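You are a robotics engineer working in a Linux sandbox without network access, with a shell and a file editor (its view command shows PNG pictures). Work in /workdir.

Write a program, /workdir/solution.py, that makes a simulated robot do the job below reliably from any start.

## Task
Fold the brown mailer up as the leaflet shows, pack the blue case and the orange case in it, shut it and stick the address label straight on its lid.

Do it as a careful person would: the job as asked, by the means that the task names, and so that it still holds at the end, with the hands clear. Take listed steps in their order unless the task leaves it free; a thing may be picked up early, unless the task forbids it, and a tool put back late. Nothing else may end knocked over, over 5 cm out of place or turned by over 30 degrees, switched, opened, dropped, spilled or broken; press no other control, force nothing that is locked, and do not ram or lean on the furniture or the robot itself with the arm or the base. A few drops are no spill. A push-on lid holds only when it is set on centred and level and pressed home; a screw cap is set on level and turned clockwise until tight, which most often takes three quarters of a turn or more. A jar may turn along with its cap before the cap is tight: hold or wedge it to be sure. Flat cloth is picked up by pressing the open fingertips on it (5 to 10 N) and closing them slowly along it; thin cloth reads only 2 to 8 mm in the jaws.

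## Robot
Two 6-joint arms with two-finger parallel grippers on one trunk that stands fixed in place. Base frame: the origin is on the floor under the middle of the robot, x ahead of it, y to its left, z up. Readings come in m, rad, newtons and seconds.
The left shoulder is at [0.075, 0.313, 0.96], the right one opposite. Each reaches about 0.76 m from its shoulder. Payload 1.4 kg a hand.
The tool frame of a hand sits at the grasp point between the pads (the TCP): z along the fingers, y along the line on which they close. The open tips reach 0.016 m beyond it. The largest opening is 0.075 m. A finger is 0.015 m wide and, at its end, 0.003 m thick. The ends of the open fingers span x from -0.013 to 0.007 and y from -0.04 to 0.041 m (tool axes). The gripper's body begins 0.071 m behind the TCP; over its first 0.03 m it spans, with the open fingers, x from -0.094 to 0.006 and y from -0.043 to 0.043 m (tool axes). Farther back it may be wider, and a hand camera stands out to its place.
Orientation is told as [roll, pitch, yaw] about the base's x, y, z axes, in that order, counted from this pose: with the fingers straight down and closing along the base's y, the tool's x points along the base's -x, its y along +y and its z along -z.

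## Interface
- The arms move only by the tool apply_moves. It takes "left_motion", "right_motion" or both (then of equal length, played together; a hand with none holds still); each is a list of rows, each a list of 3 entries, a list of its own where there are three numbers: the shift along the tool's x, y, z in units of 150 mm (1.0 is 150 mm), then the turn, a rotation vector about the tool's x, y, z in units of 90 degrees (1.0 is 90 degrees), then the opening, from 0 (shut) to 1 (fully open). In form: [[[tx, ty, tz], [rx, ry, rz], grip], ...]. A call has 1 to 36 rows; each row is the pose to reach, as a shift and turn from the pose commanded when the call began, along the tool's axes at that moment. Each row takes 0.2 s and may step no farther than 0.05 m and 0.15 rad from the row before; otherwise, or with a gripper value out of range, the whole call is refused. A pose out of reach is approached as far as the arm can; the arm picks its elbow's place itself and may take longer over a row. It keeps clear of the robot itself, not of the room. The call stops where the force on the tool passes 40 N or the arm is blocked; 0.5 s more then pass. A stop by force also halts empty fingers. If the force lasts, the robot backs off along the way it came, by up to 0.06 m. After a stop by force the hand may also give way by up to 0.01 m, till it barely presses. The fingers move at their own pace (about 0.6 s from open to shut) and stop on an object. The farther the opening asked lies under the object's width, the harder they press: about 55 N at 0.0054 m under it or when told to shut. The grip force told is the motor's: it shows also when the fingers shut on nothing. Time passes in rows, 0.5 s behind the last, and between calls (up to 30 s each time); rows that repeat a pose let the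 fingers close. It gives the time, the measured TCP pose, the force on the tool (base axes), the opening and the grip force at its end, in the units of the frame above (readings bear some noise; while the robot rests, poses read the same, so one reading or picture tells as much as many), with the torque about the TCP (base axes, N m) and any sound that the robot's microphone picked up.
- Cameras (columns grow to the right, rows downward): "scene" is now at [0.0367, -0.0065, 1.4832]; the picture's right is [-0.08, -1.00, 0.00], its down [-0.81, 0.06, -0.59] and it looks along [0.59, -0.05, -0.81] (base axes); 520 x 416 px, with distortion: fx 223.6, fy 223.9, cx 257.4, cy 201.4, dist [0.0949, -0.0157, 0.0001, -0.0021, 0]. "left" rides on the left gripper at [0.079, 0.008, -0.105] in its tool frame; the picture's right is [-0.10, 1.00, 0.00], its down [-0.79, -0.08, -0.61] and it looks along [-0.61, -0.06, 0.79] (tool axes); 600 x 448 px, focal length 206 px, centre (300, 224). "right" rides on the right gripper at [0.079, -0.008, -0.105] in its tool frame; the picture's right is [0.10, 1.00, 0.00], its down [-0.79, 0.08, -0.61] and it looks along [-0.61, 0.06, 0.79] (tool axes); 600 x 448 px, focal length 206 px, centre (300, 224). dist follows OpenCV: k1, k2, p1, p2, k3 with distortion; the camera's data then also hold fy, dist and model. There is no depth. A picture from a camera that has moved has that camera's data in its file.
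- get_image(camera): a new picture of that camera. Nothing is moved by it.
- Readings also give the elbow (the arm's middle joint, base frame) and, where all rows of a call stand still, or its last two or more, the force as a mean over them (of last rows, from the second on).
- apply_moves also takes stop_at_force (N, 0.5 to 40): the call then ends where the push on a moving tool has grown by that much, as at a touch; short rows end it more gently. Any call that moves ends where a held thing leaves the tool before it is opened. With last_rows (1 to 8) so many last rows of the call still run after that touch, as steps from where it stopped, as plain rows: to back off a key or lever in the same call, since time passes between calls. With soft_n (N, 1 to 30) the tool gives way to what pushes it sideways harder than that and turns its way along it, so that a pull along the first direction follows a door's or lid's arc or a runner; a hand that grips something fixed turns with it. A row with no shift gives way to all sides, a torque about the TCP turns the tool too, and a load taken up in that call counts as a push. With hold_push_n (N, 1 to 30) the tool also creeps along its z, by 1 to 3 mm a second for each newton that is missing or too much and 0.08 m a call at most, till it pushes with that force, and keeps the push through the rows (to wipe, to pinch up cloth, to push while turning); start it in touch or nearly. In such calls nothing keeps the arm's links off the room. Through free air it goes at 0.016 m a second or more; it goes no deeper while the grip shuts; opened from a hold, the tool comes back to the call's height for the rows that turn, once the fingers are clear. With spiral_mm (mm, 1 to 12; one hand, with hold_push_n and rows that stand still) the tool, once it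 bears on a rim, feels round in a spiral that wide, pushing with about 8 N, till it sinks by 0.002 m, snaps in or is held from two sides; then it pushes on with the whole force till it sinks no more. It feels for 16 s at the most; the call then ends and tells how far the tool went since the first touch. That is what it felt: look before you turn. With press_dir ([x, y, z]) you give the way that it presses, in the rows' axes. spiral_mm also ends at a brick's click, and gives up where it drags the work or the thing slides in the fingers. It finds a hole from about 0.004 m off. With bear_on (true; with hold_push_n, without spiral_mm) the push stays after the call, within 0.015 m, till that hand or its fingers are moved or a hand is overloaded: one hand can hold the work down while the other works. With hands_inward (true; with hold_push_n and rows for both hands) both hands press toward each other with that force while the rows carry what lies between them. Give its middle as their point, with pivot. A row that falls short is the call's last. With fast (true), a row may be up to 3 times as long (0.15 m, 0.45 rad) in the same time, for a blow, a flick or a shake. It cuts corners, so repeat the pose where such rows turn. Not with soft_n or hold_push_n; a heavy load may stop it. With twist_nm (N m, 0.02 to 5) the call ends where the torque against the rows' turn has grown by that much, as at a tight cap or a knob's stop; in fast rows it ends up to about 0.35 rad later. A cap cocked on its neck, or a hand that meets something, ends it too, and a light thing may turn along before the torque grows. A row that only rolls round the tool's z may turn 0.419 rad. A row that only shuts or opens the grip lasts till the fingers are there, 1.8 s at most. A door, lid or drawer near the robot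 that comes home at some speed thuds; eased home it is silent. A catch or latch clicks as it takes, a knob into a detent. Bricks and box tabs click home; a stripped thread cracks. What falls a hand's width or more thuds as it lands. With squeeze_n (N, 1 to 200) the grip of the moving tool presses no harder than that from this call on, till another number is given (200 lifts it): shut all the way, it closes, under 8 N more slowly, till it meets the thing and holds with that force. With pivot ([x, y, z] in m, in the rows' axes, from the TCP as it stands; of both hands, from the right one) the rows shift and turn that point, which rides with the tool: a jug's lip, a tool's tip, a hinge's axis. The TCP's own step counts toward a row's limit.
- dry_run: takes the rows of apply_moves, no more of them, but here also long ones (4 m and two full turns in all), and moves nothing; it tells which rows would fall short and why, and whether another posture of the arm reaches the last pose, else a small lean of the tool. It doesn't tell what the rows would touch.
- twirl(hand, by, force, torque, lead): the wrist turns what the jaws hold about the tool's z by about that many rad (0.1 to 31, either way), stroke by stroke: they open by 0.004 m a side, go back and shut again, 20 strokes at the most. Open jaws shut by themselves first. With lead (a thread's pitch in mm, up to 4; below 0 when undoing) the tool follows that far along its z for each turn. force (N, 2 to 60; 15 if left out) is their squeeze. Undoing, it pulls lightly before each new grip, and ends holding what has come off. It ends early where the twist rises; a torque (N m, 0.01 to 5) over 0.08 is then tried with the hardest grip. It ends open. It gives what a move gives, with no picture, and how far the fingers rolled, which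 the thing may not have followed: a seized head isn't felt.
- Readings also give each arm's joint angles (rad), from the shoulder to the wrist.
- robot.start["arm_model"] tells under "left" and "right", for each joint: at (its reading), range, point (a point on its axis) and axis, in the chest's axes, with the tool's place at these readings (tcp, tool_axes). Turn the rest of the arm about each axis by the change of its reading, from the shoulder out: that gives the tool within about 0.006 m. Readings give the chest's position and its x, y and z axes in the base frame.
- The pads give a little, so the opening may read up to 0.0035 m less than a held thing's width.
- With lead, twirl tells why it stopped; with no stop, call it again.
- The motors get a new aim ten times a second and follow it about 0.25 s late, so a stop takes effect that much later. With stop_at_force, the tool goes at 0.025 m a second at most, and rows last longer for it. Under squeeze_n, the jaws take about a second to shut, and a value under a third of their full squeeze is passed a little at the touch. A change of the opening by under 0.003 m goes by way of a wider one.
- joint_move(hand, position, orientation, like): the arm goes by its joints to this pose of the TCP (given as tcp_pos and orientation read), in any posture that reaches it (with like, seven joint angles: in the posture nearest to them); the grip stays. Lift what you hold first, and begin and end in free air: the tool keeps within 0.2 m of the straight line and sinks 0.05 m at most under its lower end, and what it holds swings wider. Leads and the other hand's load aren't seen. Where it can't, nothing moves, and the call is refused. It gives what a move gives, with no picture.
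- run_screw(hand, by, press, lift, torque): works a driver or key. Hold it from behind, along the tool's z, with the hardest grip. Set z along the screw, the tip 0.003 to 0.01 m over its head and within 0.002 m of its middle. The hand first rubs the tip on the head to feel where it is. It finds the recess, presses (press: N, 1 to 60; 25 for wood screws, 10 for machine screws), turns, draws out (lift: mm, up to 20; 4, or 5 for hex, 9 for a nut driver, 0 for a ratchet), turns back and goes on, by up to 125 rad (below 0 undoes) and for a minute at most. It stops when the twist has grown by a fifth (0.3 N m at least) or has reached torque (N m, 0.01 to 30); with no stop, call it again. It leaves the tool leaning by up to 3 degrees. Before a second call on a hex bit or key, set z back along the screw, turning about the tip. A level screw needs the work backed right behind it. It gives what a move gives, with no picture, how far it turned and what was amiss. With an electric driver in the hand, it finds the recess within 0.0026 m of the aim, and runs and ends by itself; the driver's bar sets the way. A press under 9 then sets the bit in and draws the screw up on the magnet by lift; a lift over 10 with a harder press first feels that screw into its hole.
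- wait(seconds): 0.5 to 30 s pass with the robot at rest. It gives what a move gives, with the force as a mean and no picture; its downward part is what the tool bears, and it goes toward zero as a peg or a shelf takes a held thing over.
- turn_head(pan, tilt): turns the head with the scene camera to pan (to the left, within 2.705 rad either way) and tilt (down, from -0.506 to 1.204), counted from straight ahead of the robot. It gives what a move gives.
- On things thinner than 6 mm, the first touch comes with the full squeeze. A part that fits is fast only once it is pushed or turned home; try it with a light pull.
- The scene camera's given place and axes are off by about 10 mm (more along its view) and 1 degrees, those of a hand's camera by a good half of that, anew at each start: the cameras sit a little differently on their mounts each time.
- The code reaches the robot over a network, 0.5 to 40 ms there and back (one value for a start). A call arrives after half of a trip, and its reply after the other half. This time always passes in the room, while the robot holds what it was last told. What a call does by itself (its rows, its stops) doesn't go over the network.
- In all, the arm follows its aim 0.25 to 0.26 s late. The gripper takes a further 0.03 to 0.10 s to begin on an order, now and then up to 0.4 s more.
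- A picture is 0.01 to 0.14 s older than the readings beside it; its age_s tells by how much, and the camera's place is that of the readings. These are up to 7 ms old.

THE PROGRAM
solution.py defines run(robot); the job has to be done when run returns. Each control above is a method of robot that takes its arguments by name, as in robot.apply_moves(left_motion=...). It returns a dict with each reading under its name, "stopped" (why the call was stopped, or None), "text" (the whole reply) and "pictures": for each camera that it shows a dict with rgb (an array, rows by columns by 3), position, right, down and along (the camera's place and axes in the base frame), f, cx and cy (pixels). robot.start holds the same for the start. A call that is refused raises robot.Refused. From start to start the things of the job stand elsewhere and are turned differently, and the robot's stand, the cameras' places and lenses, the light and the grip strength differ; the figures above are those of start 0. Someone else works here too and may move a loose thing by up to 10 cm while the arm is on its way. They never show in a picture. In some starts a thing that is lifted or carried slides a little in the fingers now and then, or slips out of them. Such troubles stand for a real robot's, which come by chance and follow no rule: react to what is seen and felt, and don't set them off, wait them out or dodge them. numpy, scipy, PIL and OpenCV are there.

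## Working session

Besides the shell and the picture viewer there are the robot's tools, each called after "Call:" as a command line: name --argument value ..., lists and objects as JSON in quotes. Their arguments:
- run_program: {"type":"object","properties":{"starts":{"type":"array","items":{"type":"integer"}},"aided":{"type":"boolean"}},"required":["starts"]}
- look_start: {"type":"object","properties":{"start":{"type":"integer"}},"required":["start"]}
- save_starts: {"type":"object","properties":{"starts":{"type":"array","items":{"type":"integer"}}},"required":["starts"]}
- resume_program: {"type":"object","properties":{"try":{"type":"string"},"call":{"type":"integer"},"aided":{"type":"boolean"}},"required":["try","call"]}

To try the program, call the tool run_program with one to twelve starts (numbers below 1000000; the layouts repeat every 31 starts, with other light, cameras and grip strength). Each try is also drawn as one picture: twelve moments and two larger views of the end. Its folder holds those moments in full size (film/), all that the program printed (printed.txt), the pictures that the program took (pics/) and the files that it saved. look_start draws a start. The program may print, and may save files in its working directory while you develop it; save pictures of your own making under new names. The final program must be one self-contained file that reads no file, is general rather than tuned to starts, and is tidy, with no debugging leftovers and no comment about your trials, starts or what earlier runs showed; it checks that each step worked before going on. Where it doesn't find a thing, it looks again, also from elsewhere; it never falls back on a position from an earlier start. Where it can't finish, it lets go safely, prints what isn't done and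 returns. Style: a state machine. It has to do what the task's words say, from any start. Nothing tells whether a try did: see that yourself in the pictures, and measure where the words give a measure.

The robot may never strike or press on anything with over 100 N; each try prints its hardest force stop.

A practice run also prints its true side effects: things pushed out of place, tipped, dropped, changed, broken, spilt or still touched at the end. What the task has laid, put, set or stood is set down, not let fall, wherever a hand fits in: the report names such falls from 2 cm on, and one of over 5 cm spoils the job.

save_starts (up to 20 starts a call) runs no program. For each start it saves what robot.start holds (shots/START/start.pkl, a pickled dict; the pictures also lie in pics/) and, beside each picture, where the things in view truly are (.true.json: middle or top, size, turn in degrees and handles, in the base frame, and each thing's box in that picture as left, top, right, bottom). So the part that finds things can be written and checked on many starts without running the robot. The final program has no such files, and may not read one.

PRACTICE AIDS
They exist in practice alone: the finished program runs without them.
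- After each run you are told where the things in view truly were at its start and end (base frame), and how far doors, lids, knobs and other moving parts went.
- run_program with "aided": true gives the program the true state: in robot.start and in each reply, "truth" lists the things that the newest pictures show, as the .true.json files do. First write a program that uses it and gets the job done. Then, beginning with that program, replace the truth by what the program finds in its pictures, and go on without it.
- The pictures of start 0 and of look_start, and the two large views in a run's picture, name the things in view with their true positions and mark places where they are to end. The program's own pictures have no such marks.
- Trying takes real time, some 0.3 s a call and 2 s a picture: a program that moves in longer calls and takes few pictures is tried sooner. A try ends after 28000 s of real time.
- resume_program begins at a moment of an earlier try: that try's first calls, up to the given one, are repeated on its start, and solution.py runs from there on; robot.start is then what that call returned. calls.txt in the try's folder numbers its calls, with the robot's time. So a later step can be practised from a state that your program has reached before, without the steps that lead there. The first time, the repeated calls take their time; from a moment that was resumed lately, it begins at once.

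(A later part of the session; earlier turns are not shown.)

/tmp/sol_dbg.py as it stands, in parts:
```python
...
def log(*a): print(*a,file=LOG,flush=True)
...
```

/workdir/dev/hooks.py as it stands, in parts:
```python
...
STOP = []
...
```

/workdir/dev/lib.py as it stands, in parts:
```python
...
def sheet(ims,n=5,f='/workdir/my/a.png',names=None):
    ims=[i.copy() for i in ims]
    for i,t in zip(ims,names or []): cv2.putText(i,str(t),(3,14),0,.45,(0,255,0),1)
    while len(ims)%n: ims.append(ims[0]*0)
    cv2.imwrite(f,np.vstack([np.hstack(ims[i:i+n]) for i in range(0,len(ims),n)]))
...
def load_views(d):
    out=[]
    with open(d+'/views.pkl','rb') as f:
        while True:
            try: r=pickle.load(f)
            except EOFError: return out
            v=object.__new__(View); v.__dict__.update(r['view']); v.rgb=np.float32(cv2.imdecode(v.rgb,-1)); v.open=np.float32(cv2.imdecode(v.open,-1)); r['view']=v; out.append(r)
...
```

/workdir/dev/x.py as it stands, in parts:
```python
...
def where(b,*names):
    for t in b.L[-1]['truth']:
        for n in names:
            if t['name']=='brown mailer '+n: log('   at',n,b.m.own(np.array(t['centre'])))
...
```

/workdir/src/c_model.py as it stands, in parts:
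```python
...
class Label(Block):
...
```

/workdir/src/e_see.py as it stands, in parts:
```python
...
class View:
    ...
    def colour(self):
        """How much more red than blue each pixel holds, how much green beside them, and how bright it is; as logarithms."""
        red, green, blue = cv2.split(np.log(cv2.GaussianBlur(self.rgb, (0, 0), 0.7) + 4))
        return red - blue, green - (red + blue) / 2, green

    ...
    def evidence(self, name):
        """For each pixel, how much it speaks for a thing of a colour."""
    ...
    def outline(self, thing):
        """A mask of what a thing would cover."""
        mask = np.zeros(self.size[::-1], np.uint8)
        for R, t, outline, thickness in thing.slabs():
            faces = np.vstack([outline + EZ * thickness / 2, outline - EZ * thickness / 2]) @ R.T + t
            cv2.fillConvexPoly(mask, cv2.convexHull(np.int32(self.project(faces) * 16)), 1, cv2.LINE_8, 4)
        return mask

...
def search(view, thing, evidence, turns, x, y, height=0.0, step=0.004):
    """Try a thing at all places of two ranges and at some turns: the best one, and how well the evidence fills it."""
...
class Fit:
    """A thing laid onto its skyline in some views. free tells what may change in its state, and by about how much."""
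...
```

```bash
cd /workdir && for s in 18 19; do echo "=== $s"; awk '/STATE roll_side/{p=1} p' runs/101_start$s/log.txt | cut -c1-160 | grep -v "\.follow\|axes" | awk -v s=$s 'BEGIN{n=0} /STATE roll_side/{n++} (s==18 && n>=1) || (s==19 && n>=2)' | head -56; done
```

```text
=== 18
 369 STATE roll_side #191 at <x 441 y 51 yaw -79 plate 0 front 86 z 0 roll 0 pitch 0 back 85 lid -2> back 82 front 86 lbe 86 lfe 84 lo 50 cpu 37
 371   .stand_side l(-83 -6 101) lag(4 2 -1) g0.1 lbe 89 lfe 89 lo 88 | m -0 -3 -0 1d
 372   .roll_side l(-63 -7 96) lag(2 1 -0) g0.1 li 13 lt 18 | m -0 -3 -0 1d
 373   .roll_side l(-61 -8 80) lag(8 0 1) g40.6 lt 53 | m -0 -3 -0 1d
 374   .roll_side l(-64 -7 66) lag(10 1 -1) g59.6 lt 72 | m -0 -3 -0 1d
 375   .roll_side l(-62 -8 55) lag(9 0 -3) g58.7 lt 86 | m -0 -3 -0 1d
 376   .roll_side l(-63 -9 44) lag(8 -1 -3) g52.8 li 24 lt 89 | m -0 -3 -0 1d
 377   .roll_side l(-63 -10 35) lag(4 -2 -3) g39.6 li 39 | m -0 -3 -0 1d
 378   .roll_side l(-69 -7 24) lag(3 1 -1) g31.9 li 57 | m -0 -3 -0 1d
 380   .roll_side l(-72 -6 18) lag(2 2 2) g26.4 back 84 li 66 lt 93 | m -0 -3 -0 1d
 380 STATE seat_side #200 at <x 441 y 51 yaw -79 plate 0 front 86 z 0 roll 0 pitch 0 back 83 lid -2> back 84 front 86 lbe 89 lfe 89 li 66 lo 89 lt 93 cpu 37
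 382   .seat_side l(-79 -5 17) lag(1 -5 0) g9.1 li 106 lt 74 | m -0 -3 -0 1d
 382 grip 24.700
 384   .seat_side l(-79 0 18) lag(1 0 1) g9.9 li 100 lt 78 | m -0 -3 -0 1d
 386    >> heard: click
 386    >> stopped in row 5 (left hand): the force on the tool passed its limit at 40 N (the readings are from after the stop); the commanded pose is now the me
 386   .seat_side l(-78 -8 6) lag(2 -8 0) g9.5 li 97 lt 83 | m -1 -3 1 1d
 386 TROUBLE Trouble('a move was stopped: stopped in row 5 (left hand): the force on the tool passed its limit at 40 N (the readings are from after the stop); t
 386 STATE review_side #203 at <x 441 y 51 yaw -79 plate 0 front 86 z 0 roll 0 pitch 0 back 83 lid -2> back 83 front 86 lbe 89 lfe 89 li 97 lo 90 lt 83 cpu 37
 388   .withdraw l(-83 -33 60) lag(-4 -1 -2) g20.4  | m -1 -3 1 1d
 392   .ease r(44 -50 21) lag(-0 8 4) g2.1  | m -0 -4 1 1d t1
 392   fit n330/0.82 m 3 -4 1 -0d t1 back 84(83) lid -0(1) lo 92(90) li 97(97)
 398   .review_sid l(-84 -1 15) lag(-4 -1 -2) g37.7  | m 2 -4 1 -0d t1
 398 STATE seat_side #209 at <x 440 y 55 yaw -78 plate 0 front 86 z 0 roll 0 pitch 0 back 84 lid -0> back 83 front 85 lbe 89 lfe 89 li 97 lo 90 lt 83 cpu 37
 402   .seat_side l(-78 1 15) lag(2 1 -2) g8.7  | m 2 -4 2 -0d t1
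 402 grip 35.100
 404   .seat_side l(-78 1 14) lag(2 1 -3) g9.4  | m 1 -3 2 -0d t1
 406   .seat_side l(-79 -2 5) lag(1 -2 -1) g9.4 lt 85 | m 1 -5 1 1d t1
 407   .seat_side l(-79 -0 7) lag(1 -0 -2) g9.4  | m 0 -4 1 1d
 408   .seat_side l(-80 -0 7) lag(0 -0 -2) g13.1  | m 0 -4 1 1d
 409   .seat_side l(-81 0 15) lag(-1 0 -2) g13.1  | m -1 -5 1 1d t1
 411   .seat_side l(-80 0 16) lag(0 0 -1) g8.9  | m -1 -5 2 1d t1
 414   .seat_side l(-81 -2 12) lag(-1 -2 6) g8.9  | m -1 -4 1 1d t1
 415   .seat_side l(-80 1 14) lag(0 1 5) g8.9  | m -1 -4 1 1d
 416   .seat_side l(-81 1 14) lag(-1 1 5) g13.9  | m -1 -4 1 1d
 417   .seat_side l(-82 1 16) lag(-2 1 -1) g14.0  | m -2 -5 1 1d t1
 418   .seat_side l(-81 1 17) lag(-1 1 -0) g8.7  | m -2 -5 1 1d t1
 421   .seat_side l(-82 -1 14) lag(-2 -1 8) g8.7  | m -2 -5 1 1d
 422   .seat_side l(-81 1 15) lag(-1 1 6) g8.7  | m -2 -4 1 1d
 423   .seat_side l(-79 3 16) lag(1 3 7) g14.1  | m -2 -4 1 1d
 424   .seat_side l(-82 1 16) lag(-2 1 -1) g14.1  | m -2 -5 1 1d
 424 TROUBLE Trouble("the tab of the left side didn't click home") [('seat_side', 2196)] back 83 front 85 lbe 89 lfe 89 li 96 lo 90 lt 84
 424 STATE review_side #225 at <x 440 y 55 yaw -78 plate 0 front 86 z 0 roll 0 pitch 0 back 84 lid -0> back 83 front 85 lbe 89 lfe 89 li 96 lo 90 lt 84 cpu 37
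 426   .withdraw l(-86 -27 68) lag(-5 -2 -3) g25.7  | m -2 -5 1 1d t1
 430   .ease r(43 -52 21) lag(-4 8 4) g2.1  | m -2 -5 1 1d t1
 430   fit n336/0.86 m 4 -5 1 -1d t1 back 82(83) lid 1(1) lo 93(89) li 96(96)
 435   .review_sid l(-84 -0 15) lag(-4 -0 -2) g37.8  | m 4 -5 1 -1d t1
 435 STATE seat_side #231 at <x 439 y 61 yaw -76 plate 0 front 86 z 0 roll 0 pitch 0 back 82 lid 1> back 83 front 85 lbe 89 lfe 89 li 96 lo 89 lt 83 cpu 37
 439   .seat_side l(-76 1 16) lag(4 1 -1) g8.7  | m 3 -4 2 -1d t1
 439 grip 34.500
 441   .seat_side l(-77 1 16) lag(3 1 -1) g9.4  | m 2 -4 2 -1d t1
 444   .seat_side l(-78 -2 5) lag(2 -2 -1) g9.4  | m 3 -4 1 0d t1
 445   .seat_side l(-77 -0 7) lag(3 -0 -2) g9.4  | m 2 -5 1 0d
 446   .seat_side l(-78 0 8) lag(2 0 -1) g13.5  | m 2 -5 1 -1d t1
 446   .seat_side l(-79 1 17) lag(1 1 -0) g13.5  | m 0 -6 2 -1d t1
 448   .seat_side l(-79 1 17) lag(1 1 -0) g8.8  | m 0 -6 2 -1d t1
=== 19
 555 STATE roll_side #304 at <x 443 y 122 yaw -83 plate 0 front 83 z 0 roll 0 pitch 0 back 83 lid -1> back 83 front 82 lbe 90 lfe 85 li 97 lo 90 lt 83 rbe 86 rf
 557   .stand_side r(83 -10 101) lag(-5 -2 -1) g0.0 rbe 89 ro 87 | m 3 -1 2 -1d t1
 558   .roll_side r(65 -10 96) lag(-0 -2 -0) g0.0 rfe 91 ri 13 ro 91 rt 18 | m 3 -1 2 -1d t1
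 559   .roll_side r(63 -10 79) lag(-6 -2 -1) g39.8 rbe 95 rfe 95 rt 54 | m 3 -1 1 -1d t1
 560   .roll_side r(66 -9 64) lag(-8 -1 -4) g59.6 rbe 90 rfe 90 rt 75 | m 3 -1 1 -1d
 561   .roll_side r(64 -11 54) lag(-8 -3 -4) g58.4 rt 84 | m 3 -1 1 -1d
 562   .roll_side r(64 -12 43) lag(-7 -4 -5) g52.6 ri 29 | m 3 -1 1 -1d
 563   .roll_side r(65 -12 35) lag(-3 -4 -3) g39.4 ri 43 | m 3 -1 -0 -1d
 564   .roll_side r(72 -10 25) lag(1 -2 0) g34.8 ri 61 | m 3 -1 -0 -1d
 565   .roll_side r(74 -9 17) lag(-0 -1 2) g25.9 ri 73 | m 3 -1 -0 -1d
 565 STATE seat_side #313 at <x 443 y 122 yaw -83 plate 0 front 83 z 0 roll 0 pitch 0 back 83 lid -1> back 83 front 82 lbe 90 lfe 85 li 98 lo 90 lt 83 rbe 90 rf
 567   .seat_side r(81 -7 16) lag(1 -7 -1) g8.7 ri 111 rt 69 | m 3 -1 -0 -1d
 567 grip 35.900
 574   .seat_side r(81 -6 17) lag(1 -6 -0) g8.5  | m 2 -1 -0 -0d
 576   .seat_side r(81 -8 14) lag(1 -8 8) g8.5  | m 2 -1 -0 -0d
 578   .seat_side r(80 -6 16) lag(0 -6 7) g8.5  | m 2 0 -0 -0d
 579   .seat_side r(78 -6 17) lag(-2 -6 8) g13.9 ri 106 | m 2 0 1 -0d
 580   .seat_side r(79 -5 17) lag(-1 -5 0) g13.9  | m 2 0 1 -0d
 582   .seat_side r(80 -5 17) lag(0 -5 0) g8.4 ri 112 | m 2 0 1 -0d
 584   .seat_side r(81 -7 14) lag(1 -7 8) g8.4  | m 2 0 -0 -0d
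 585   .seat_side r(81 -4 17) lag(1 -4 8) g8.4  | m 2 0 -0 -0d
 586   .seat_side r(79 -1 17) lag(-1 -1 8) g13.5 ri 105 | m 2 0 -0 -0d
 587   .seat_side r(79 -0 17) lag(-1 -0 0) g13.5  | m 2 0 1 -0d
 589   .seat_side r(80 -1 18) lag(0 -1 1) g8.7 ri 111 | m 2 0 1 -0d
 592   .seat_side r(81 -3 14) lag(1 -3 8) g8.7  | m 2 0 -0 -0d
 593   .seat_side r(81 -1 17) lag(1 -1 8) g8.7  | m 2 0 -0 -0d
 594   .seat_side r(78 1 16) lag(-2 1 7) g13.8 ri 106 | m 2 0 -0 -0d
 594   .seat_side r(78 1 17) lag(-2 1 0) g13.8  | m 2 0 1 -0d
 594 TROUBLE Trouble("the tab of the right side didn't click home") [('seat_side', 2196)] back 83 front 82 lbe 90 lfe 85 li 97 lo 90 lt 83 rbe 89 rfe 89 ri 106 
 594 STATE review_side #329 at <x 443 y 122 yaw -83 plate 0 front 83 z 0 roll 0 pitch 0 back 83 lid -1> back 83 front 82 lbe 90 lfe 85 li 97 lo 90 lt 83 rbe 89 
 596   .withdraw r(82 -26 70) lag(3 -1 -1) g25.0 rbe 86 ri 66 ro 52 rt 48 | m 2 0 1 -1d t1
 602   .ease l(-79 2 17) lag(-1 2 3) g8.7  | m 2 -1 1 -1d
 602   fit n239/0.99 m 2 -0 1 -0d back 84(83) lid -0(1) ro 51(52) ri 55(66)
 608   .meet_side r(102 -15 60) lag(-3 -7 -4) g45.3  | m 3 1 1 -0d
 610   .meet_side r(60 -13 58) lag(-4 -5 3) g46.3 rbe 89 ro 89 | m 2 1 1 -0d
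 610 STATE roll_side #336 at <x 442 y 122 yaw -84 plate 0 front 83 z 0 roll 0 pitch 0 back 84 lid -0> back 83 front 82 lbe 90 lfe 85 li 97 lo 90 lt 83 rbe 89 rf
 611   .roll_side r(73 -12 54) lag(2 -4 6) g52.6 rbe 86 rfe 86 ro 74 | m 2 1 1 -0d
 612   .roll_side r(75 -13 54) lag(7 -5 16) g40.2 ri 72 ro 76 | m 2 1 1 -0d
 613   .roll_side r(79 -11 54) lag(7 -3 30) g32.8 ri 76 | m 2 1 1 -0d
 614   .roll_side r(80 -10 55) lag(5 -2 39) g26.1 ro 80 | m 1 1 1 1d
 614 STATE seat_side #340 at <x 442 y 122 yaw -84 plate 0 front 83 z 0 roll 0 pitch 0 back 83 lid -0> back 83 front 82 lbe 90 lfe 85 li 97 lo 90 lt 83 rbe 87 rf
 617   .seat_side r(78 -4 56) lag(-2 -4 39) g6.4 rbe 90 rfe 90 ri 120 ro 90 rt 57 | m -0 4 1 2d
 617 grip 28.300
 618   .seat_side r(76 -3 56) lag(-4 -3 39) g6.9 ri 108 rt 69 | m -1 5 1 2d
 621    >> stopped in row 10 (right hand): the arm was blocked; the commanded pose is now the measured one
 621   .seat_side r(77 -4 57) lag(-3 -4 51) g6.9  | m -1 5 1 2d
 621 TROUBLE Trouble('a move was stopped: stopped in row 10 (right hand): the arm was blocked; the commanded pose is now the measured one') [('seat_side', 2189)
 621 STATE review_side #343 at <x 442 y 122 yaw -84 plate 0 front 83 z 0 roll 0 pitch 0 back 83 lid -0> back 83 front 82 lbe 90 lfe 85 li 97 lo 90 lt 83 rbe 90 
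 623   .withdraw r(80 -32 102) lag(3 -3 -10) g17.5 rbe 86 rfe 86 ri 68 ro 52 rt 48 | m -1 4 1 2d
 628   .ease l(-77 3 17) lag(1 3 3) g8.6  | m 4 1 1 -0d
 628   fit n238/1.00 m 3 1 1 0d back 84(83) lid -0(1) ro 51(52) ri 55(68)
 634   .meet_side r(104 -15 60) lag(-1 -7 -4) g44.6 rbe 94 rfe 97 ro 56 | m 3 -0 1 -1d
 636   .meet_side r(61 -14 57) lag(-2 -6 3) g46.5 rbe 89 rfe 89 ro 87 | m 2 -0 1 0d
 636 STATE roll_side #350 at <x 443 y 121 yaw -84 plate 0 front 83 z 0 roll 0 pitch 0 back 84 lid -0> back 83 front 84 lbe 90 lfe 85 li 97 lo 90 lt 83 rbe 89 rf
 637   .roll_side r(68 -18 29) lag(-3 -10 -18) g52.7 ri 84 ro 83 | m 3 -1 1 0d
 639   .roll_side r(68 -21 15) lag(1 -13 -23) g40.1 ri 104 ro 87 rt 40 | m 5 -2 1 0d
```

```bash
cd /workdir && cat > /tmp/st.py <<'E'
import glob,re,sys
for d in sorted(sum([glob.glob('/workdir/runs/%s_*/log.txt'%r) for r in sys.argv[1:]],[])):
    L=open(d).read().split('\n'); on=False; out=''
    for l in L:
        if 'STATE' in l:
            if on: print(d[14:-8],out[:200])
            on='STATE seat_side' in l; out=''; k=0; continue
        if not on: continue
        if ' grip ' in l: out+=' F%s |'%l.split()[-1][:2]
        elif 'click' in l and '>>' in l: out+=' CLICK'
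        elif 'stopped in' in l and '>>' in l: out+=' STOP'
        else:
            m=re.search(r'seat_side (\w)\((\S+) (\S+) (\S+)\) lag\((\S+) (\S+) (\S+)\) g(\S+)(.*)\|',l)
            if m and float(m[8])<12.5:
                t=re.search(r'[lr]t (\d+)',m[9])
                out+=' %s%s/z%s%s'%(m[1] if not out else '',m[8],m[4],'t'+t[1] if t else '')
E
python /tmp/st.py 099 100 101
```

```text
100_start0  l8.8/z17t70 F35 | STOP 8.9/z16 CLICK 9.0/z3t82 9.4/z6
100_start0  r8.6/z12t70 F32 | 9.3/z12 CLICK 9.3/z2t82 9.3/z5
100_start1  l9.1/z17t71 F37 | 9.0/z18t75 CLICK 9.1/z4t84 9.1/z6
100_start1  r8.6/z16t72 F24 | 9.4/z15 CLICK 9.3/z4t82 9.4/z10
100_start10  l8.8/z16t71 F24 | 9.0/z15 CLICK 9.1/z3t83 9.1/z7
100_start10  r9.0/z15t74 F21 | 9.2/z16 CLICK 9.3/z4t80 9.0/z9
100_start11  l8.4/z18t70 F26 | 9.2/z18 9.2/z3 9.2/z7 8.8/z15 8.8/z8 8.8/z12 9.2/z14 9.2/z9 9.2/z13
100_start11  l2.5/z16t74 F21 |
100_start11  l2.4/z14 F22 |
100_start12  l8.7/z18t71 F33 | 8.7/z18t76 8.7/z16 8.7/z18 9.2/z18 CLICK 9.1/z12t82 9.1/z15
100_start12  r8.8/z8t71 F30 | STOP 9.0/z9t74 9.0/z1t80 9.0/z7 8.4/z19 8.4/z11 8.4/z16 8.6/z18 8.6/z12 8.6/z17
100_start12  r8.9/z17 F21 | 9.3/z18 CLICK 9.3/z1t82 9.3/z6
100_start2  l9.2/z15t71 F14 | 9.3/z16t77 CLICK 9.3/z4t84 9.3/z7
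100_start2  r8.7/z6t68 F30 | 9.3/z6 9.3/z0t77 9.3/z5 8.7/z11 8.7/z4 8.7/z9 9.1/z11 CLICK 9.1/z1t81 9.1/z6
100_start3  l8.8/z18t70 F37 | STOP 9.6/z18t76 CLICK STOP 9.0/z4t82 9.2/z8
100_start3  r8.7/z9t70 F30 | 9.1/z10 CLICK 9.2/z3t80 9.4/z8
100_start4  l8.9/z16t72 F32 | STOP CLICK 9.2/z1 9.2/z5
100_start4  r9.0/z10t74 F17 | 9.4/z10 9.4/z5t77 9.4/z7 8.7/z13 8.7/z9 8.7/z11 8.9/z13 CLICK 8.9/z5t80 8.9/z7
100_start6  l8.8/z14t69 F17 | 8.8/z14 CLICK 9.5/z4t82 9.5/z7
100_start6  r8.7/z12t71 F26 | 9.1/z12 CLICK 9.1/z2t80 9.1/z6
100_start7  l8.8/z16t72 F23 | 9.1/z17 CLICK 9.2/z4t84 9.2/z6
100_start7  r8.9/z17t69 F22 | 9.1/z17 CLICK 9.2/z4t82 9.2/z6
100_start8  l8.8/z17t70 F32 | 8.9/z18 8.9/z14t75 8.9/z17 9.4/z16 CLICK 9.4/z4t82 9.4/z7
101_start11  l8.8/z19t69 F17 | 9.2/z19 CLICK 9.4/z3t83 9.4/z7
101_start11  r8.7/z18t71 F23 | 9.1/z19 CLICK 9.1/z4t81 9.1/z8
101_start13  l8.8/z18t72 F26 | 8.8/z18 8.8/z17 8.8/z17 9.1/z19 CLICK 9.4/z5t85 9.4/z7
101_start13  r8.9/z17t72 F19 | 9.2/z16 CLICK 9.2/z2t84 9.2/z6
101_start14  l8.8/z16t74 F25 | 9.6/z18t78 CLICK 9.6/z4t85 9.6/z6
101_start14  r8.5/z15t69 F34 | 9.0/z15 CLICK 9.1/z2t81 9.1/z6
101_start15  l9.9/z17t69 F8. | 9.4/z18t71 CLICK 9.5/z4t84 9.5/z6
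101_start15  r8.4/z19t70 F33 | 8.8/z18 CLICK 9.3/z6t82 9.3/z11
101_start16  l8.9/z18t70 F32 | STOP 9.3/z17t77 CLICK 9.3/z4t84 9.3/z4
101_start16  r9.2/z10t74 F22 | 9.8/z9 9.9/z-1t78 9.5/z8 STOP 9.5/z17 CLICK 9.5/z-1t83 9.5/z6
101_start17  l8.9/z18t71 F32 | 9.4/z19t76 CLICK 9.4/z1t86 9.4/z6
101_start17  r9.0/z10t74 F23 | STOP 9.1/z10 CLICK 9.1/z1t82 9.1/z5
101_start18  l9.1/z17t74 F24 | 9.9/z18t78 CLICK STOP 9.5/z6t83
101_start18  l8.7/z15 F35 | 9.4/z14 9.4/z5t85 9.4/z7 8.9/z16 8.9/z12 8.9/z14 8.7/z17 8.7/z14 8.7/z15
101_start18  l8.7/z16 F34 | 9.4/z16 9.4/z5 9.4/z7 8.8/z17 8.8/z13 8.8/z15 8.8/z18 8.8/z15 8.8/z17
101_start19  l8.7/z18t71 F23 | 9.2/z19t76 CLICK 9.4/z7t83 9.4/z12
101_start19  r8.7/z16t69 F35 | 8.5/z17 8.5/z14 8.5/z16 8.4/z17 8.4/z14 8.4/z17 8.7/z18 8.7/z14 8.7/z17
101_start19  r6.4/z56t57 F28 | 6.9/z56t69 STOP 6.9/z57
101_start19  r8.7/z5t60 F35 | 9.0/z6 STOP STOP 9.3/z3t64 8.7/z7 8.7/z11 8.7/z4 8.7/z6 8.9/z12 8.9/z5t64 8.9/z7
101_start20  l8.6/z14t70 F37 | 8.6/z14t73 8.6/z12 8.6/z14 9.2/z15 CLICK 9.2/z4t84 9.2/z7
101_start20  r8.7/z8t68 F31 | 9.2/z8 9.2/z4t74 9.2/z7 8.6/z11 8.6/z5 8.6/z9 9.4/z10 CLICK 9.4/z4t80 9.4/z7
101_start21  F9. | 12.4/z18 11.9/z14t72 CLICK 11.7/z4t82 11.8/z7
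101_start21  r8.8/z9t70 F36 | STOP 9.6/z10 CLICK 9.6/z-1t82 9.6/z6
101_start8  l9.3/z17t70 F8. | 9.3/z17 CLICK 9.4/z4t85 9.4/z6
101_start8  r8.9/z9t71 F18 | 9.1/z10 CLICK 9.3/z1t81 9.3/z5
101_start9  l8.8/z18t70 F34 | 8.9/z19 8.9/z17t74 8.9/z19 9.0/z17 CLICK 9.1/z3t86 9.1/z4
101_start9  r8.7/z8t68 F29 | 9.0/z8 CLICK 9.0/z1t80 9.0/z5
```

```bash
cd /workdir && sed -n 1,277p src/e_see.py | sed -n 1,200p; cat > /tmp/t.py <<'E'
exec(open('/workdir/dev/lib.py').read())
ims=[]
for s,t in ((13,841),(20,805),(14,797),(21,715)):
    V=load_views('runs/101_start%d'%s)
    r=min([r for r in V if r['camera']=='left'],key=lambda r:abs(r['t']-t)); v=r['view']
    print(r['t'],r['n'])
    a=np.uint8(v.rgb[...,::-1])[20:320,150:450]; e=v.evidence('paper'); print(e.min(),e.max())
    ims+=[a,cv2.cvtColor(np.uint8(np.clip((e[20:320,150:450]+1)*127,0,255)),cv2.COLOR_GRAY2BGR)]
sheet(ims,4)
E
python /tmp/t.py
```

```text
# ---------------------------------------------------------------- finding things in pictures

# For each colour: a strong and a weak channel, and the logarithm of their ratio (per unit of the table's warmth, and beyond).
TINTS = {"card": (0, 2, 1, 0.12), "orange": (0, 1, 0.4, 0.33), "blue": (2, 0, -1, 0.38), "paper": (2, 0, -1, -0.15)}


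class View:
    """A picture without its distortion, the place and axes of its camera, and what the arms hide in it."""

    def __init__(self, picture, p, R, warmth=None, arms=()):
        self.p, self.R, self.warmth = p, R, warmth
        self.focal = np.array([picture["f"], picture.get("fy", picture["f"])])
        self.centre = np.array([picture["cx"], picture["cy"]])
        self.rgb = np.float32(picture["rgb"])
        self.size = self.rgb.shape[1::-1]
        if "dist" in picture:
            K = np.array([[self.focal[0], 0, self.centre[0]], [0, self.focal[1], self.centre[1]], [0, 0, 1]])
            maps = cv2.initUndistortRectifyMap(K, np.array(picture["dist"], float), None, K, self.size, cv2.CV_32FC1)
            self.rgb = np.maximum(cv2.remap(self.rgb, *maps, cv2.INTER_CUBIC), 0)
        self.open = np.float32(self.rgb.max(2) > 0)
        for ball in arms:
            depth = self.depth(ball[:3])
            if depth > ball[3] + 0.02:
                radius = (ball[3] + 0.002 + 0.012 * depth) * self.focal[0] * np.linalg.norm(ball[:3] - p) / depth ** 2
                cv2.circle(self.open, tuple(np.int32(self.project(ball[:3]))), int(radius + 1), 0, -1)

    def depth(self, points):
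        return (points - self.p) @ self.R[:, 2]

    def project(self, points):
        own = (points - self.p) @ self.R
        return np.clip(own[..., :2] / np.maximum(own[..., 2:], 0.005) * self.focal + self.centre, -3000, 3000)

    @cached_property
    def colour(self):
        """How much more red than blue each pixel holds, how much green beside them, and how bright it is; as logarithms."""
        red, green, blue = cv2.split(np.log(cv2.GaussianBlur(self.rgb, (0, 0), 0.7) + 4))
        return red - blue, green - (red + blue) / 2, green

    @cached_property
    def table_light(self):
        return np.percentile(self.colour[2][abs(self.colour[0] - self.warmth) < 0.04], 70)

    def evidence(self, name):
        """For each pixel, how much it speaks for a thing of a colour."""
        warmth, light = self.colour[0] - self.warmth, self.colour[2] - self.table_light
        if name == "card":
            return np.where((warmth > 0.12) & (warmth < 0.95), 1.0, -1.0)
        if name == "dark":
            return np.where((warmth < -0.22) & (light < -0.5), 1.0, -0.5)
        if name == "bright":
            return np.where((warmth < -0.08) & (light > -0.25), 1.0, -0.5)
        if name == "paper":
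            return np.where((self.tint(name) > 0) & (light > -0.8), 1.0, -0.5)
        return np.where((self.tint(name) > 8) & (light > -1.7), 1.0, 0.0)

    def tint(self, name):
        """A picture that is above zero on things of a colour, and blends evenly across their edges."""
        channels = cv2.split(self.rgb + 4)
        if name == "bright":
            return (channels[1] - 0.65 * np.exp(self.table_light)) / 4
        strong, weak, share, beyond = TINTS[name]
        ratio = np.exp((share * self.warmth + beyond) / 2)
        return channels[strong] / ratio - channels[weak] * ratio

    def outline(self, thing):
        """A mask of what a thing would cover."""
        mask = np.zeros(self.size[::-1], np.uint8)
        for R, t, outline, thickness in thing.slabs():
            faces = np.vstack([outline + EZ * thickness / 2, outline - EZ * thickness / 2]) @ R.T + t
            cv2.fillConvexPoly(mask, cv2.convexHull(np.int32(self.project(faces) * 16)), 1, cv2.LINE_8, 4)
        return mask

    def filling(self, thing, colour="card"):
        """By how many pixels a colour outweighs others in a thing's outline."""
        return np.sum(self.outline(thing) * self.evidence(colour) * self.open)


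def sample(image, pixels):
    pixels = np.float32(pixels)
    rows = pixels.reshape(-1, pixels.shape[-2], 2)
    return cv2.remap(np.float32(image), rows[..., 0], rows[..., 1], cv2.INTER_LINEAR).reshape(pixels.shape[:-1])


def plan_grid(x, y, z, step):
    """Points of a level grid over two ranges."""
    X, Y = np.meshgrid(np.arange(*x, step), np.arange(*y, step), indexing="ij")
    return np.stack([X, Y, np.full_like(X, z)], -1)


def table_warmth(view):
    """The table's colour: the shade that is most common along with that of the card, which is a fixed step warmer."""
    pixels = view.project(plan_grid((0.25, 0.68), (-0.3, 0.35), TABLE, 0.004))
    warmth, _, light = (sample(channel, pixels) for channel in view.colour)
    warmth = warmth[(sample(view.open, pixels) > 0.99) & (light > 4.3)]
    shades = np.arange(-0.1, 0.45, 0.01)
    share = [np.mean(abs(warmth - w) < 0.03) * (np.mean(abs(warmth - w - 0.235) < 0.04) + 0.02) for w in shades]
    return float(np.median(warmth[abs(warmth - shades[np.argmax(share)]) < 0.05]))


def search(view, thing, evidence, turns, x, y, height=0.0, step=0.004):
    """Try a thing at all places of two ranges and at some turns: the best one, and how well the evidence fills it."""
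    reach = max(np.linalg.norm(outline @ R.T + t - thing.middle, axis=1).max() for R, t, outline, _ in thing.slabs()) + 0.03
    n = int(reach / step)
    grid = plan_grid((x[0] - n * step, x[1] + n * step), (y[0] - n * step, y[1] + n * step), TABLE + height, step)
    field = sample(evidence * view.open, view.project(grid))
    near = view.project(plan_grid((-n - 0.01, n), (-n - 0.01, n), 0, 1) * step + [thing["x"], thing["y"], TABLE + height])
    best = (-np.inf, thing, 0.0)
    for turn in turns:
        turned = thing.but(yaw=thing["yaw"] + turn)
        shape = sample(view.outline(turned), near)
        score = cv2.matchTemplate(field, shape, cv2.TM_CCORR)
        i, j = np.unravel_index(score.argmax(), score.shape)
        if score[i, j] > best[0]:
            best = score[i, j], turned.but(x=grid[i + n, j + n, 0], y=grid[i + n, j + n, 1]), score[i, j] / max(shape.sum(), 1)
    return best[1:]


def rim_of(thing, step=0.004):
    """Points along the rims of a thing's plates: the plate's number, the point and the way that the rim runs there."""
    rim = []
    for i, (_, _, outline, _) in enumerate(thing.slabs()):
        for a, b in zip(outline, np.roll(outline, -1, 0)):
            n = int(np.linalg.norm(b - a) / step - 0.5)
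            rim += [(i, *(a + (b - a) * (k + 1) / (n + 1)), *unit(b - a)) for k in range(n)]
    rim = np.array(rim)
    return np.int32(rim[:, 0]), rim[:, 1:4], rim[:, 4:]


def carried(slabs, index, points):
    """Points of plates, taken into the room."""
    R, t = (np.array([slab[k] for slab in slabs])[index] for k in (0, 1))
    return np.einsum("nij,nj->ni", R, points) + t


def skyline(view, thing, rim):
    """The rim points that a view should show against the background: plate, point, and the outward way in the picture."""
    slabs, (index, points, runs) = thing.slabs(), rim
    half = np.array([slab[3] / 2 for slab in slabs])[index, None] * EZ
    here, ahead, above = (view.project(carried(slabs, index, points + d)) for d in (0, runs * 1e-3, half))
    normal = (ahead - here)[:, ::-1] * [1, -1]
    length = np.linalg.norm(normal, axis=1)
    normal = np.vstack([normal, -normal]) / (np.tile(length, 2)[:, None] + 1e-9)
    index, length = np.tile(index, 2), np.tile(length, 2)
    points = np.tile(points, (2, 1)) + np.tile(half, (2, 1)) * np.sign(np.sum(np.tile(above - here, (2, 1)) * normal, 1))[:, None]
    room = carried(slabs, index, points)
    probes = view.project(room)[:, None] + normal[:, None] * np.array([2.0, 3.5])[:, None]
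    depth = view.depth(room)
    keep = (sample(view.outline(thing), probes).max(1) < 0.3) & (sample(view.open, probes).min(1) > 0.99)
    keep &= (depth > 0.04) & (length * depth > 0.25e-3 * view.focal[0])
    return index[keep], points[keep], normal[keep]


def edge_offsets(tint, view, pixels, normals, spans):
    """How far outward of some pixels a colour ends, and whether it does so clearly."""
    steps = np.arange(-int(spans.max()) - 4, int(spans.max()) + 4.1, 0.5)
    lines = pixels[:, None] + normals[:, None] * steps[:, None]
    profile, free = sample(tint, lines), sample(view.open, lines) > 0.99
    level = gaussian_filter1d(profile, 1.5)
    fall = -gaussian_filter1d(profile, 2.0, order=1)
    crossing = (np.roll(level, 4, 1) > 0) & (np.roll(level, -4, 1) < 0) & np.roll(free, 5, 1) & np.roll(free, -5, 1)
    peak = crossing & (fall >= np.roll(fall, 1, 1)) & (fall > np.roll(fall, -1, 1)) & (fall > 0.8) & (abs(steps) <= spans[:, None])
    k = np.clip(np.argmax(peak * np.sqrt(abs(fall)) * np.exp(-(steps / spans[:, None]) ** 2), 1), 1, len(steps) - 2)
    rows = np.arange(len(k))
    a, b, c = fall[rows, k - 1], fall[rows, k], fall[rows, k + 1]
    return steps[k] + 0.25 * np.clip((a - c) / (a - 2 * b + c - 1e-9), -1, 1), peak[rows, k]


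class Fit:
    """A thing laid onto its skyline in some views. free tells what may change in its state, and by about how much."""

    def __init__(self, thing, views, free, colour="card"):
        names, prior = list(free), np.array(list(free.values()), float)
        start, rim = np.array([thing[name] for name in names]), rim_of(thing)
        tints = [view.tint(colour) for view in views]
        shift, information = np.zeros(len(names)), np.eye(len(names))
        self.thing, self.count, self.share = thing, 0, 0.0
        for looseness in (1.0, 0.8, 0.55, 0.35, 0.2, 0.1, 0.05, 0.0):
            rows = self._measure(views, tints, rim, names, prior, looseness)
            if not rows:
                break
            slopes, offsets, found, spans, pixel = (np.concatenate(part) for part in zip(*rows))
            move = np.zeros(len(names))
            for tightness in (0.5, 0.35, 0.25, 0.2, 0.2):
                miss = offsets - slopes @ move
                weight = found / (1 + (miss / np.maximum(spans * tightness, np.maximum(0.7 * pixel, 1.2e-3))) ** 2) ** 2
                weight = weight / np.maximum(spans * tightness, 0.003) ** 2
                information = slopes.T @ (slopes * weight[:, None]) + np.eye(len(names))
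                move = np.linalg.solve(information, slopes.T @ (weight * offsets) - shift)
            shift = shift + move
            self.thing = thing.but(dict(zip(names, start + shift * prior)))
            agrees = found & (abs(offsets - slopes @ move) < np.maximum(pixel, 0.002))
            self.count, self.share = int(agrees.sum()), float(agrees.mean())
        self.spread = dict(zip(names, np.sqrt(np.diag(np.linalg.inv(information))) * prior))

    def _measure(self, views, tints, rim, names, prior, looseness):
        """For each skyline point, in metres across the view: how it moves with the state and where the edge is seen."""
        thing, rows = self.thing, []
840.8 97
-0.5 1.0
804.6 88
-0.5 1.0
796.7 83
-0.5 1.0
715.4 74
-0.5 1.0
```

View /workdir/my/a.png

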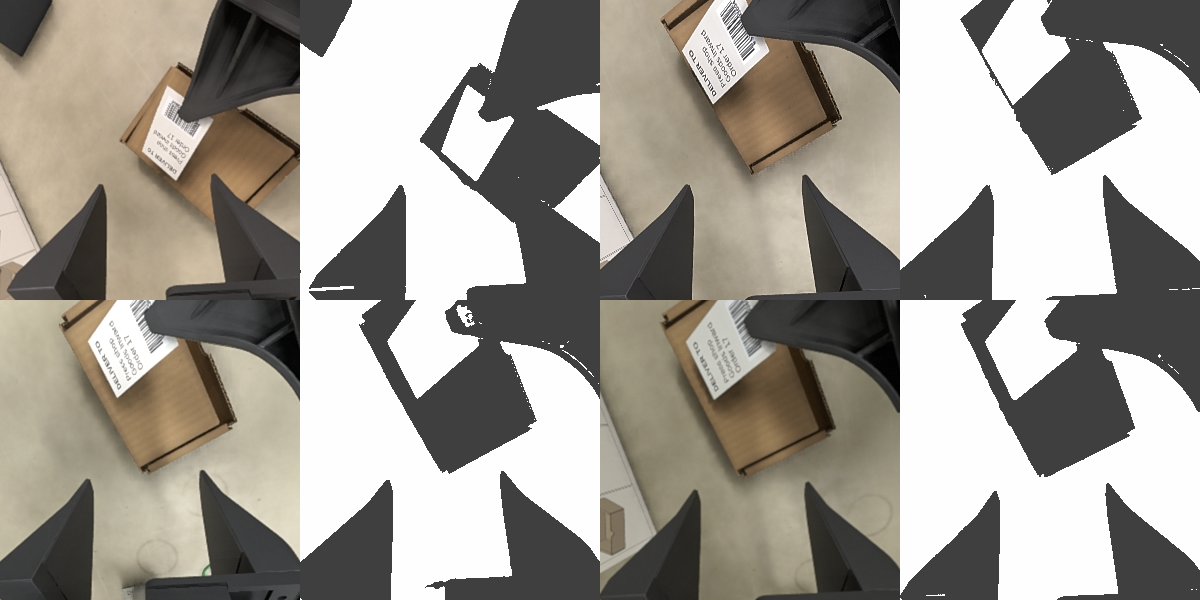

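```bash
cd /workdir && cat > /tmp/t.py <<'E'
exec(open('/workdir/dev/lib.py').read())
import re
for s in (11,13,14,15,17,20,21,9):
    log=open('runs/101_start%d/log.txt'%s).read()
    V=load_views('runs/101_start%d'%s)
    for kind in ('held','stuck'):
      for mt in re.finditer(r'\n *(\d+) %s label[^<]*<x (\d+) y (\d+) z (\d+) yaw (-?\d+)'%kind,log):
        t,x,y,z,yaw=map(int,mt.groups()); x/=1000;y/=1000;z/=1000
        r=min([r for r in V if r['camera']=='left'],key=lambda r:abs(r['t']-t)); v=r['view']
        usual=Label(x=x,y=y,z=z,yaw=yaw,pitch=-30*(kind=='held'))
        m=v.outline(usual)>0
        out='%d %s lab w %.2f l %.2f'%(s,kind,np.median(v.colour[0][m])-v.warmth,np.median(v.colour[2][m])-v.table_light)
        for be in (0.03,0.07):
            ev=np.where((v.colour[0]-v.warmth<-be)&(v.colour[2]-v.table_light>-0.8),1.0,np.where(v.evidence('paper')>0,0.0,-0.5))
            rough,f=search(v,usual,ev,range(-24,25,6),(x-.025,x+.025),(y-.025,y+.025),z,0.002)
            fit=Fit(rough,[v],{"x": 0.003, "y": 0.003, "z": 0.003, "yaw": 4, "pitch": 4},'paper')
            out+=' | f%.2f %.0f %.0f %.0f n%d/%.2f'%(f,(fit.thing['x']-x)*1e3,(fit.thing['y']-y)*1e3,fit.thing['yaw']-yaw,fit.count,fit.share)
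        print(out)
E
python /tmp/t.py
```

```text
11 held lab w -0.16 l 0.16 | f0.72 -1 -2 -1 n44/0.94 | f0.71 -1 -2 -1 n44/0.94
11 stuck lab w -0.18 l 0.40 | f0.94 0 0 -1 n58/1.00 | f0.93 0 0 -1 n58/1.00
13 held lab w -0.16 l 0.14 | f0.74 -3 -1 0 n47/0.98 | f0.72 -3 -1 0 n47/0.98
13 stuck lab w -0.23 l 0.29 | f0.99 -0 0 1 n57/0.98 | f0.98 -0 0 1 n57/0.98
14 held lab w -0.16 l 0.22 | f0.71 -6 -3 -0 n42/0.98 | f0.70 -6 -3 -0 n42/0.98
14 stuck lab w -0.16 l 0.17 | f0.93 -0 -1 0 n58/1.00 | f0.91 -0 -1 0 n58/1.00
15 held lab w -0.15 l 0.13 | f0.74 -2 -6 0 n45/0.92 | f0.73 -2 -6 0 n45/0.92
15 stuck lab w -0.16 l 0.38 | f0.94 -0 0 0 n58/1.00 | f0.93 -0 0 0 n58/1.00
17 held lab w -0.18 l 0.22 | f0.77 -2 -1 1 n45/1.00 | f0.76 -2 -1 1 n45/1.00
20 held lab w -0.15 l 0.18 | f0.75 1 -2 0 n44/0.96 | f0.74 1 -2 0 n44/0.96
20 stuck lab w -0.17 l 0.30 | f0.95 -1 0 0 n58/1.00 | f0.94 -1 0 0 n58/1.00
21 held lab w -0.17 l 0.22 | f0.72 -3 -4 -0 n42/0.98 | f0.71 -3 -4 -0 n42/0.98
21 stuck lab w -0.21 l 0.28 | f0.95 0 0 -0 n58/1.00 | f0.94 0 0 -0 n58/1.00
9 held lab w -0.16 l 0.14 | f0.72 -1 0 -1 n45/0.94 | f0.71 -1 0 -1 n45/0.94
```

```bash
cd /workdir && awk '/STATE pack/{p=1} p' runs/101_start13/log.txt | cut -c1-200 | grep -v "\.follow\|\.overbend\|axes\|case blue\|case orange\|belief\|hold_flap\|\.shut\|let_go\|\.ease\|pack_case\|take_case\|fit n" | tail -62; ls runs/101_start13; grep -B3 -A3 "left the tool" runs/101_start8/log.txt | tail -12 | cut -c1-200
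```

```text
 709   .bend_flap r(23 96 141) lag(-2 -0 -1) g1.9 flap 93 lid 8 | m -6 -1 17 1d t20
 710   .bend_flap r(23 96 134) lag(-2 -2 -3) g1.9 lid 33 | m -8 8 28 1d t35
 712   .bend_flap r(22 62 159) lag(-3 -1 2) g1.9 flap 60 lid 5 | m -8 0 2 1d t1
 719 STATE tuck_lid #409 at <x 484 y 87 yaw -86 plate 0 front 82 z 0 roll 0 pitch 0 back 86 lid 4 flap 56> back 81 flap 52 front 81 lbe 89 lfe 90 li 102 lo 90 lt 77 lw 96 lid 10 rbe 89 rfe 90 ri 102 r
 719 TROUBLE Trouble("a pose is out of the left arm's reach") [('tuck_lid', 2324), ('go', 944), ('route', 557)] back 81 flap 52 front 81 lbe 89 lfe 90 li 102 lo 90 lt 77 lw 96 lid 10 rbe 89 rfe 90 ri 
 719 STATE review_box #409 at <x 484 y 87 yaw -86 plate 0 front 82 z 0 roll 0 pitch 0 back 86 lid 4 flap 56> back 81 flap 52 front 81 lbe 89 lfe 90 li 102 lo 90 lt 77 lw 96 lid 10 rbe 89 rfe 90 ri 102
 724   .take_side l(-76 14 27) lag(4 14 13) g33.9 flap 117 | m -8 -0 20 -0d t23
 726 STATE place_box #414 at <x 486 y 85 yaw -86 plate 0 front 82 z 0 roll 0 pitch 0 back 86 lid 3 flap 83> back 81 flap 117 front 81 lbe 89 lfe 89 li 103 lo 90 lt 77 lw 86 lid 9 rbe 89 rfe 90 ri 102 
 726 station closing <x 455 y 85 yaw -78> room 18
 738   .carry_box l(-81 -33 25) lag(1 9 11) g8.2  | m -7 -31 12 9d t14
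 741 STATE pack #418 at <x 455 y 85 yaw -78 plate 0 front 82 z 0 roll 0 pitch 0 back 83 lid 3 flap 83> back 81 flap 48 front 81 lbe 89 lfe 89 li 103 lo 90 lt 76 lw 97 lid 9 rbe 89 rfe 90 ri 102 ro 90 
 744 in box blue filled 0.42 at 28 12 0
 744 in box orange filled 0.31 at -30 11 0
 744 STATE fold_wings #421 at <x 458 y 85 yaw -78 plate 0 front 82 z 0 roll 0 pitch 0 back 84 lid 5 flap 83> back 81 flap 48 front 81 lbe 89 lfe 89 li 103 lo 90 lt 76 lw 97 lid 9 rbe 89 rfe 90 ri 102 
 744 STATE bend_flap #422 at <x 458 y 85 yaw -78 plate 0 front 82 z 0 roll 0 pitch 0 back 83 lid 6 flap 84> back 81 flap 48 front 81 lbe 89 lfe 89 li 103 lo 90 lt 76 lw 97 lid 9 rbe 89 rfe 90 ri 102 r
 754   .bend_flap r(23 78 154) lag(-2 -1 -3) g2.1 flap 48 | m -6 -2 6 1d t7
 756   .bend_flap r(24 90 146) lag(-1 -2 -2) g2.1 flap 74 | m -6 -1 12 0d t13
 757   .bend_flap r(23 95 141) lag(-2 -1 -0) g2.1 flap 92 lid 7 | m -6 -0 15 0d t18
 758   .bend_flap r(22 95 134) lag(-3 -3 -3) g2.1 lid 34 | m -7 9 28 0d t35
 760   .bend_flap r(22 62 157) lag(-3 -1 0) g2.0 flap 61 lid 5 | m -7 1 2 1d t1
 768 STATE tuck_lid #437 at <x 463 y 86 yaw -78 plate 0 front 82 z 0 roll 0 pitch 0 back 85 lid 5 flap 54> back 81 flap 58 front 81 lbe 89 lfe 89 li 103 lo 90 lt 76 lw 97 lid 10 rbe 90 rfe 90 ri 102 r
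 773   .tuck_lid l(-12 82 184) lag(0 0 1) g74.2  | m -7 -3 -0 1d
 774   .tuck_lid l(-14 61 168) lag(-2 -3 -4) g74.2 lid 16 | m -7 -3 -0 1d
 776   .tuck_lid l(-16 42 144) lag(-4 -9 -7) g67.1 flap 86 lid 26 | m -7 -3 -0 1d
 776   .tuck_lid l(-15 38 141) lag(-3 -5 0) g48.3 flap 103 lid 23 | m -7 -3 -0 1d
 778   .tuck_lid l(-13 33 137) lag(-1 -8 5) g27.6 flap 116 lid 17 | m -7 -3 -0 1d
 779   .tuck_lid l(-13 34 134) lag(-1 -4 8) g21.6 flap 130 | m -7 -3 -0 1d
 781   .tuck_lid l(-14 17 122) lag(-2 1 3) g21.8 flap 137 lid 32 | m -7 -4 -0 1d
 783   .tuck_lid l(-13 5 113) lag(-1 1 3) g23.1 back 83 lid 40 | m -7 -4 -0 1d
 784   .tuck_lid l(-12 -3 104) lag(-0 5 7) g27.7 flap 134 lid 46 | m -7 -4 -0 1d
 785   .tuck_lid l(-12 -8 95) lag(0 8 10) g37.1 flap 125 lid 52 | m -7 -4 -0 1d
 786   .tuck_lid l(-11 -15 87) lag(1 8 10) g37.1 back 84 flap 120 lid 60 | m -7 -4 -0 1d
 787   .tuck_lid l(-12 -23 68) lag(0 1 2) g44.9 flap 103 lid 79 | m -7 -3 -0 1d
 793   .tuck_lid r(47 -21 69) lag(2 -4 -6) g0.0 flap 87 lid 88 | m -7 -4 -0 1d
 796   .tuck_lid l(-33 -38 128) lag(-1 1 2) g67.9  | m -7 -10 -0 2d
 801   .tuck_lid r(48 -21 56) lag(3 -2 -2) g0.0 flap 82 lid 97 | m -7 -10 -0 2d
 802   .tuck_lid r(48 -28 57) lag(3 -1 -1) g0.0 back 91 flap 88 lid 91 | m -7 -10 -0 2d
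 804   .lift_off r(45 -24 108) lag(0 3 0) g0.0 flap 95 lid 79 | m -7 -10 -0 2d
 808 STATE check_lid #460 at <x 463 y 86 yaw -78 plate 0 front 88 z 0 roll 0 pitch 0 back 90 lid 90 flap 90> back 91 flap 95 front 81 lbe 89 lfe 90 li 103 lo 90 lt 76 lw 97 lid 79 rbe 89 rfe 90 ri 102
 808 peer room 30
 818 STATE take_label #464 at <x 456 y 85 yaw -76 plate 0 front 88 z 0 roll 0 pitch 0 back 92 lid 90 flap 90> back 91 flap 95 front 81 lbe 89 lfe 90 li 103 lo 90 lt 76 lw 97 lid 79 rbe 89 rfe 90 ri 10
 818 label filled 0.34 0.86 <x 513 y -345 z 75 yaw -80> n56/0.97 sd 0.8 0.6 1.7
 818 label hold (0, 1) 35 room 20
 825 label <x 513 y -345 z 75 yaw -80> <x 516 y -340 z 75 yaw -79> n49/1.00 sd 1.3 0.8 1.7
 826   .take_label r(425 -68 76) lag(-1 -1 0) g37.4  | m -7 -4 -0 0d
 833   .take_label r(427 -54 152) lag(-1 -1 2) g0.5  | m -7 -4 -0 0d
 833 STATE stick_label #471 at <x 456 y 85 yaw -76 plate 0 front 88 z 0 roll 0 pitch 0 back 92 lid 90 flap 90> back 91 flap 95 front 81 lbe 89 lfe 90 li 103 lo 90 lt 76 lw 97 lid 79 rbe 89 rfe 90 ri 1
 837 peer room 30
 841 held label <x 473 y 71 z 98 yaw -76 pitch -30> <x 490 y 79 z 98 yaw -77 pitch -30> n18/0.33 sd 2.8 1.6 2.8 3.1 3.8 {'name': 'address label', 'centre': [0.465, 0.077, 0.837], 'size': [0.05, 0.07, 
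 841 sight the right hand doesn't hold the label
 843   .stick_labe r(17 -10 85) lag(-1 -1 -2) g0.5  | m -7 -4 -0 0d
 845   .stick_labe r(17 -14 66) lag(-1 -0 4) g0.5 flap 92 lid 86 | m -7 -4 -0 0d
 852   .stick_labe l(16 27 60) lag(-2 -3 2) g0.0  | m -7 -4 -0 0d
 853   .stick_labe r(17 -14 67) lag(-1 -0 0) g12.8 flap 88 lid 91 | m -7 -4 -0 0d
 856   .stick_labe r(18 -50 80) lag(-0 -0 -0) g12.8  | m -7 -4 -0 0d
 864   .stick_labe l(19 -2 59) lag(1 22 1) g0.0  | m -7 -4 -0 0d
 866   .lift_off l(18 -25 108) lag(0 -1 0) g0.0 lid 83 | m -7 -4 -0 0d
 870 STATE check_label #486 at <x 456 y 85 yaw -76 plate 0 front 88 z 0 roll 0 pitch 0 back 92 lid 90 flap 90> back 91 flap 93 front 81 lbe 89 lfe 90 li 103 lo 90 lt 76 lw 97 lid 83 rbe 89 rfe 90 ri 1
 870 peer room 30
 876 stuck label 0.99 <x 441 y 55 z 58 yaw -79> n55/0.95 sd 0.7 0.7 1.7 [21.2  6.5 58. ] 0.709
 876 true label [19.9  7.  61. ] turn -1.000 tilt 6 [0.799, 0.806]
 883 DONE back 91 flap 93 front 81 lbe 89 lfe 90 li 103 lo 90 lt 76 lw 97 lid 83 rbe 89 rfe 90 ri 102 ro 90 rt 77 rw 97
at_bend_flap.pkl
at_check_label.pkl
at_check_lid.pkl
at_clear_cases.pkl
at_crease_back.pkl
at_fold_ears.pkl
at_fold_wings.pkl
at_lift_side.pkl
at_look_round.pkl
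at_pack.pkl
at_pinch_side.pkl
at_place_box.pkl
at_raise_floor.pkl
at_review_box.pkl
at_roll_side.pkl
at_seat_side.pkl
at_slide_blank.pkl
at_stand_front.pkl
at_stick_label.pkl
at_swap_hands.pkl
at_take_front.pkl
at_take_label.pkl
at_tuck_lid.pkl
calls.txt
film
film.png
fit_26.pkl
fit_35.pkl
fit_36.pkl
fit_37.pkl
fit_38.pkl
fit_39.pkl
fit_40.pkl
fit_41.pkl
fit_42.pkl
fit_43.pkl
fit_44.pkl
fit_45.pkl
fit_46.pkl
fit_47.pkl
fit_48.pkl
fit_49.pkl
fit_54.pkl
fit_55.pkl
fit_60.pkl
fit_61.pkl
fit_65.pkl
fit_66.pkl
fit_68.pkl
fit_69.pkl
fit_70.pkl
fit_71.pkl
fit_72.pkl
fit_73.pkl
fit_74.pkl
fit_75.pkl
fit_76.pkl
fit_77.pkl
fit_78.pkl
fit_79.pkl
fit_81.pkl
fit_82.pkl
fit_83.pkl
fit_84.pkl
fit_85.pkl
fit_86.pkl
fit_88.pkl
fit_89.pkl
fit_90.pkl
fit_91.pkl
fit_92.pkl
fit_93.pkl
fit_96.pkl
fit_97.pkl
fit_98.pkl
fit_99.pkl
log.txt
pics
printed.txt
solution.py
views.pkl
 240   .shut l(-178 -25 22) lag(2 1 5) g3.4  | m 2 -2 -0 -0d
 242   .shut l(-178 -25 22) lag(2 1 5) g3.4  | m 2 -2 -0 -0d
--
 737 belief-truth  brow 1 2 -0.1 addr 2 4 -0.9
 739   .take_label r(306 -245 74) lag(1 -1 -2) g37.0  | m 2 -2 -0 0d
 741   .shut r(310 -248 77) lag(6 -7 -7) g1.0  | m 2 -2 -0 0d
 742    >> stopped in row 3 (right hand): the held thing left the tool; the commanded pose is now the measured one
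 742   .take_label r(309 -244 85) lag(9 -13 -65) g0.0  | m 2 -2 -0 0d
 742 TROUBLE Trouble('a move was stopped: stopped in row 3 (right hand): the held thing left the tool; the commanded pose is now the measured one') [('take_label', 2394), ('run', 928), ('run_both', 93
 742 STATE review_label #421 at <x 499 y 74 yaw -78 plate 0 front 88 z 0 roll 0 pitch 0 back 86 lid 90 flap 90> back 84 front 82 lbe 89 lfe 89 li 95 lo 89 lt 84 lw 96 lid 59 rbe 89 rfe 89 ri 100 ro 90
 742 TROUBLE Trouble('no review yet') [('review_label', 2448)] back 84 front 82 lbe 89 lfe 89 li 95 lo 89 lt 84 lw 96 lid 59 rbe 89 rfe 89 ri 100 ro 90 rt 80 rw 100
 742 STATE review_label #421 at <x 499 y 74 yaw -78 plate 0 front 88 z 0 roll 0 pitch 0 back 86 lid 90 flap 90> back 84 front 82 lbe 89 lfe 89 li 95 lo 89 lt 84 lw 96 lid 59 rbe 89 rfe 89 ri 100 ro 90
```

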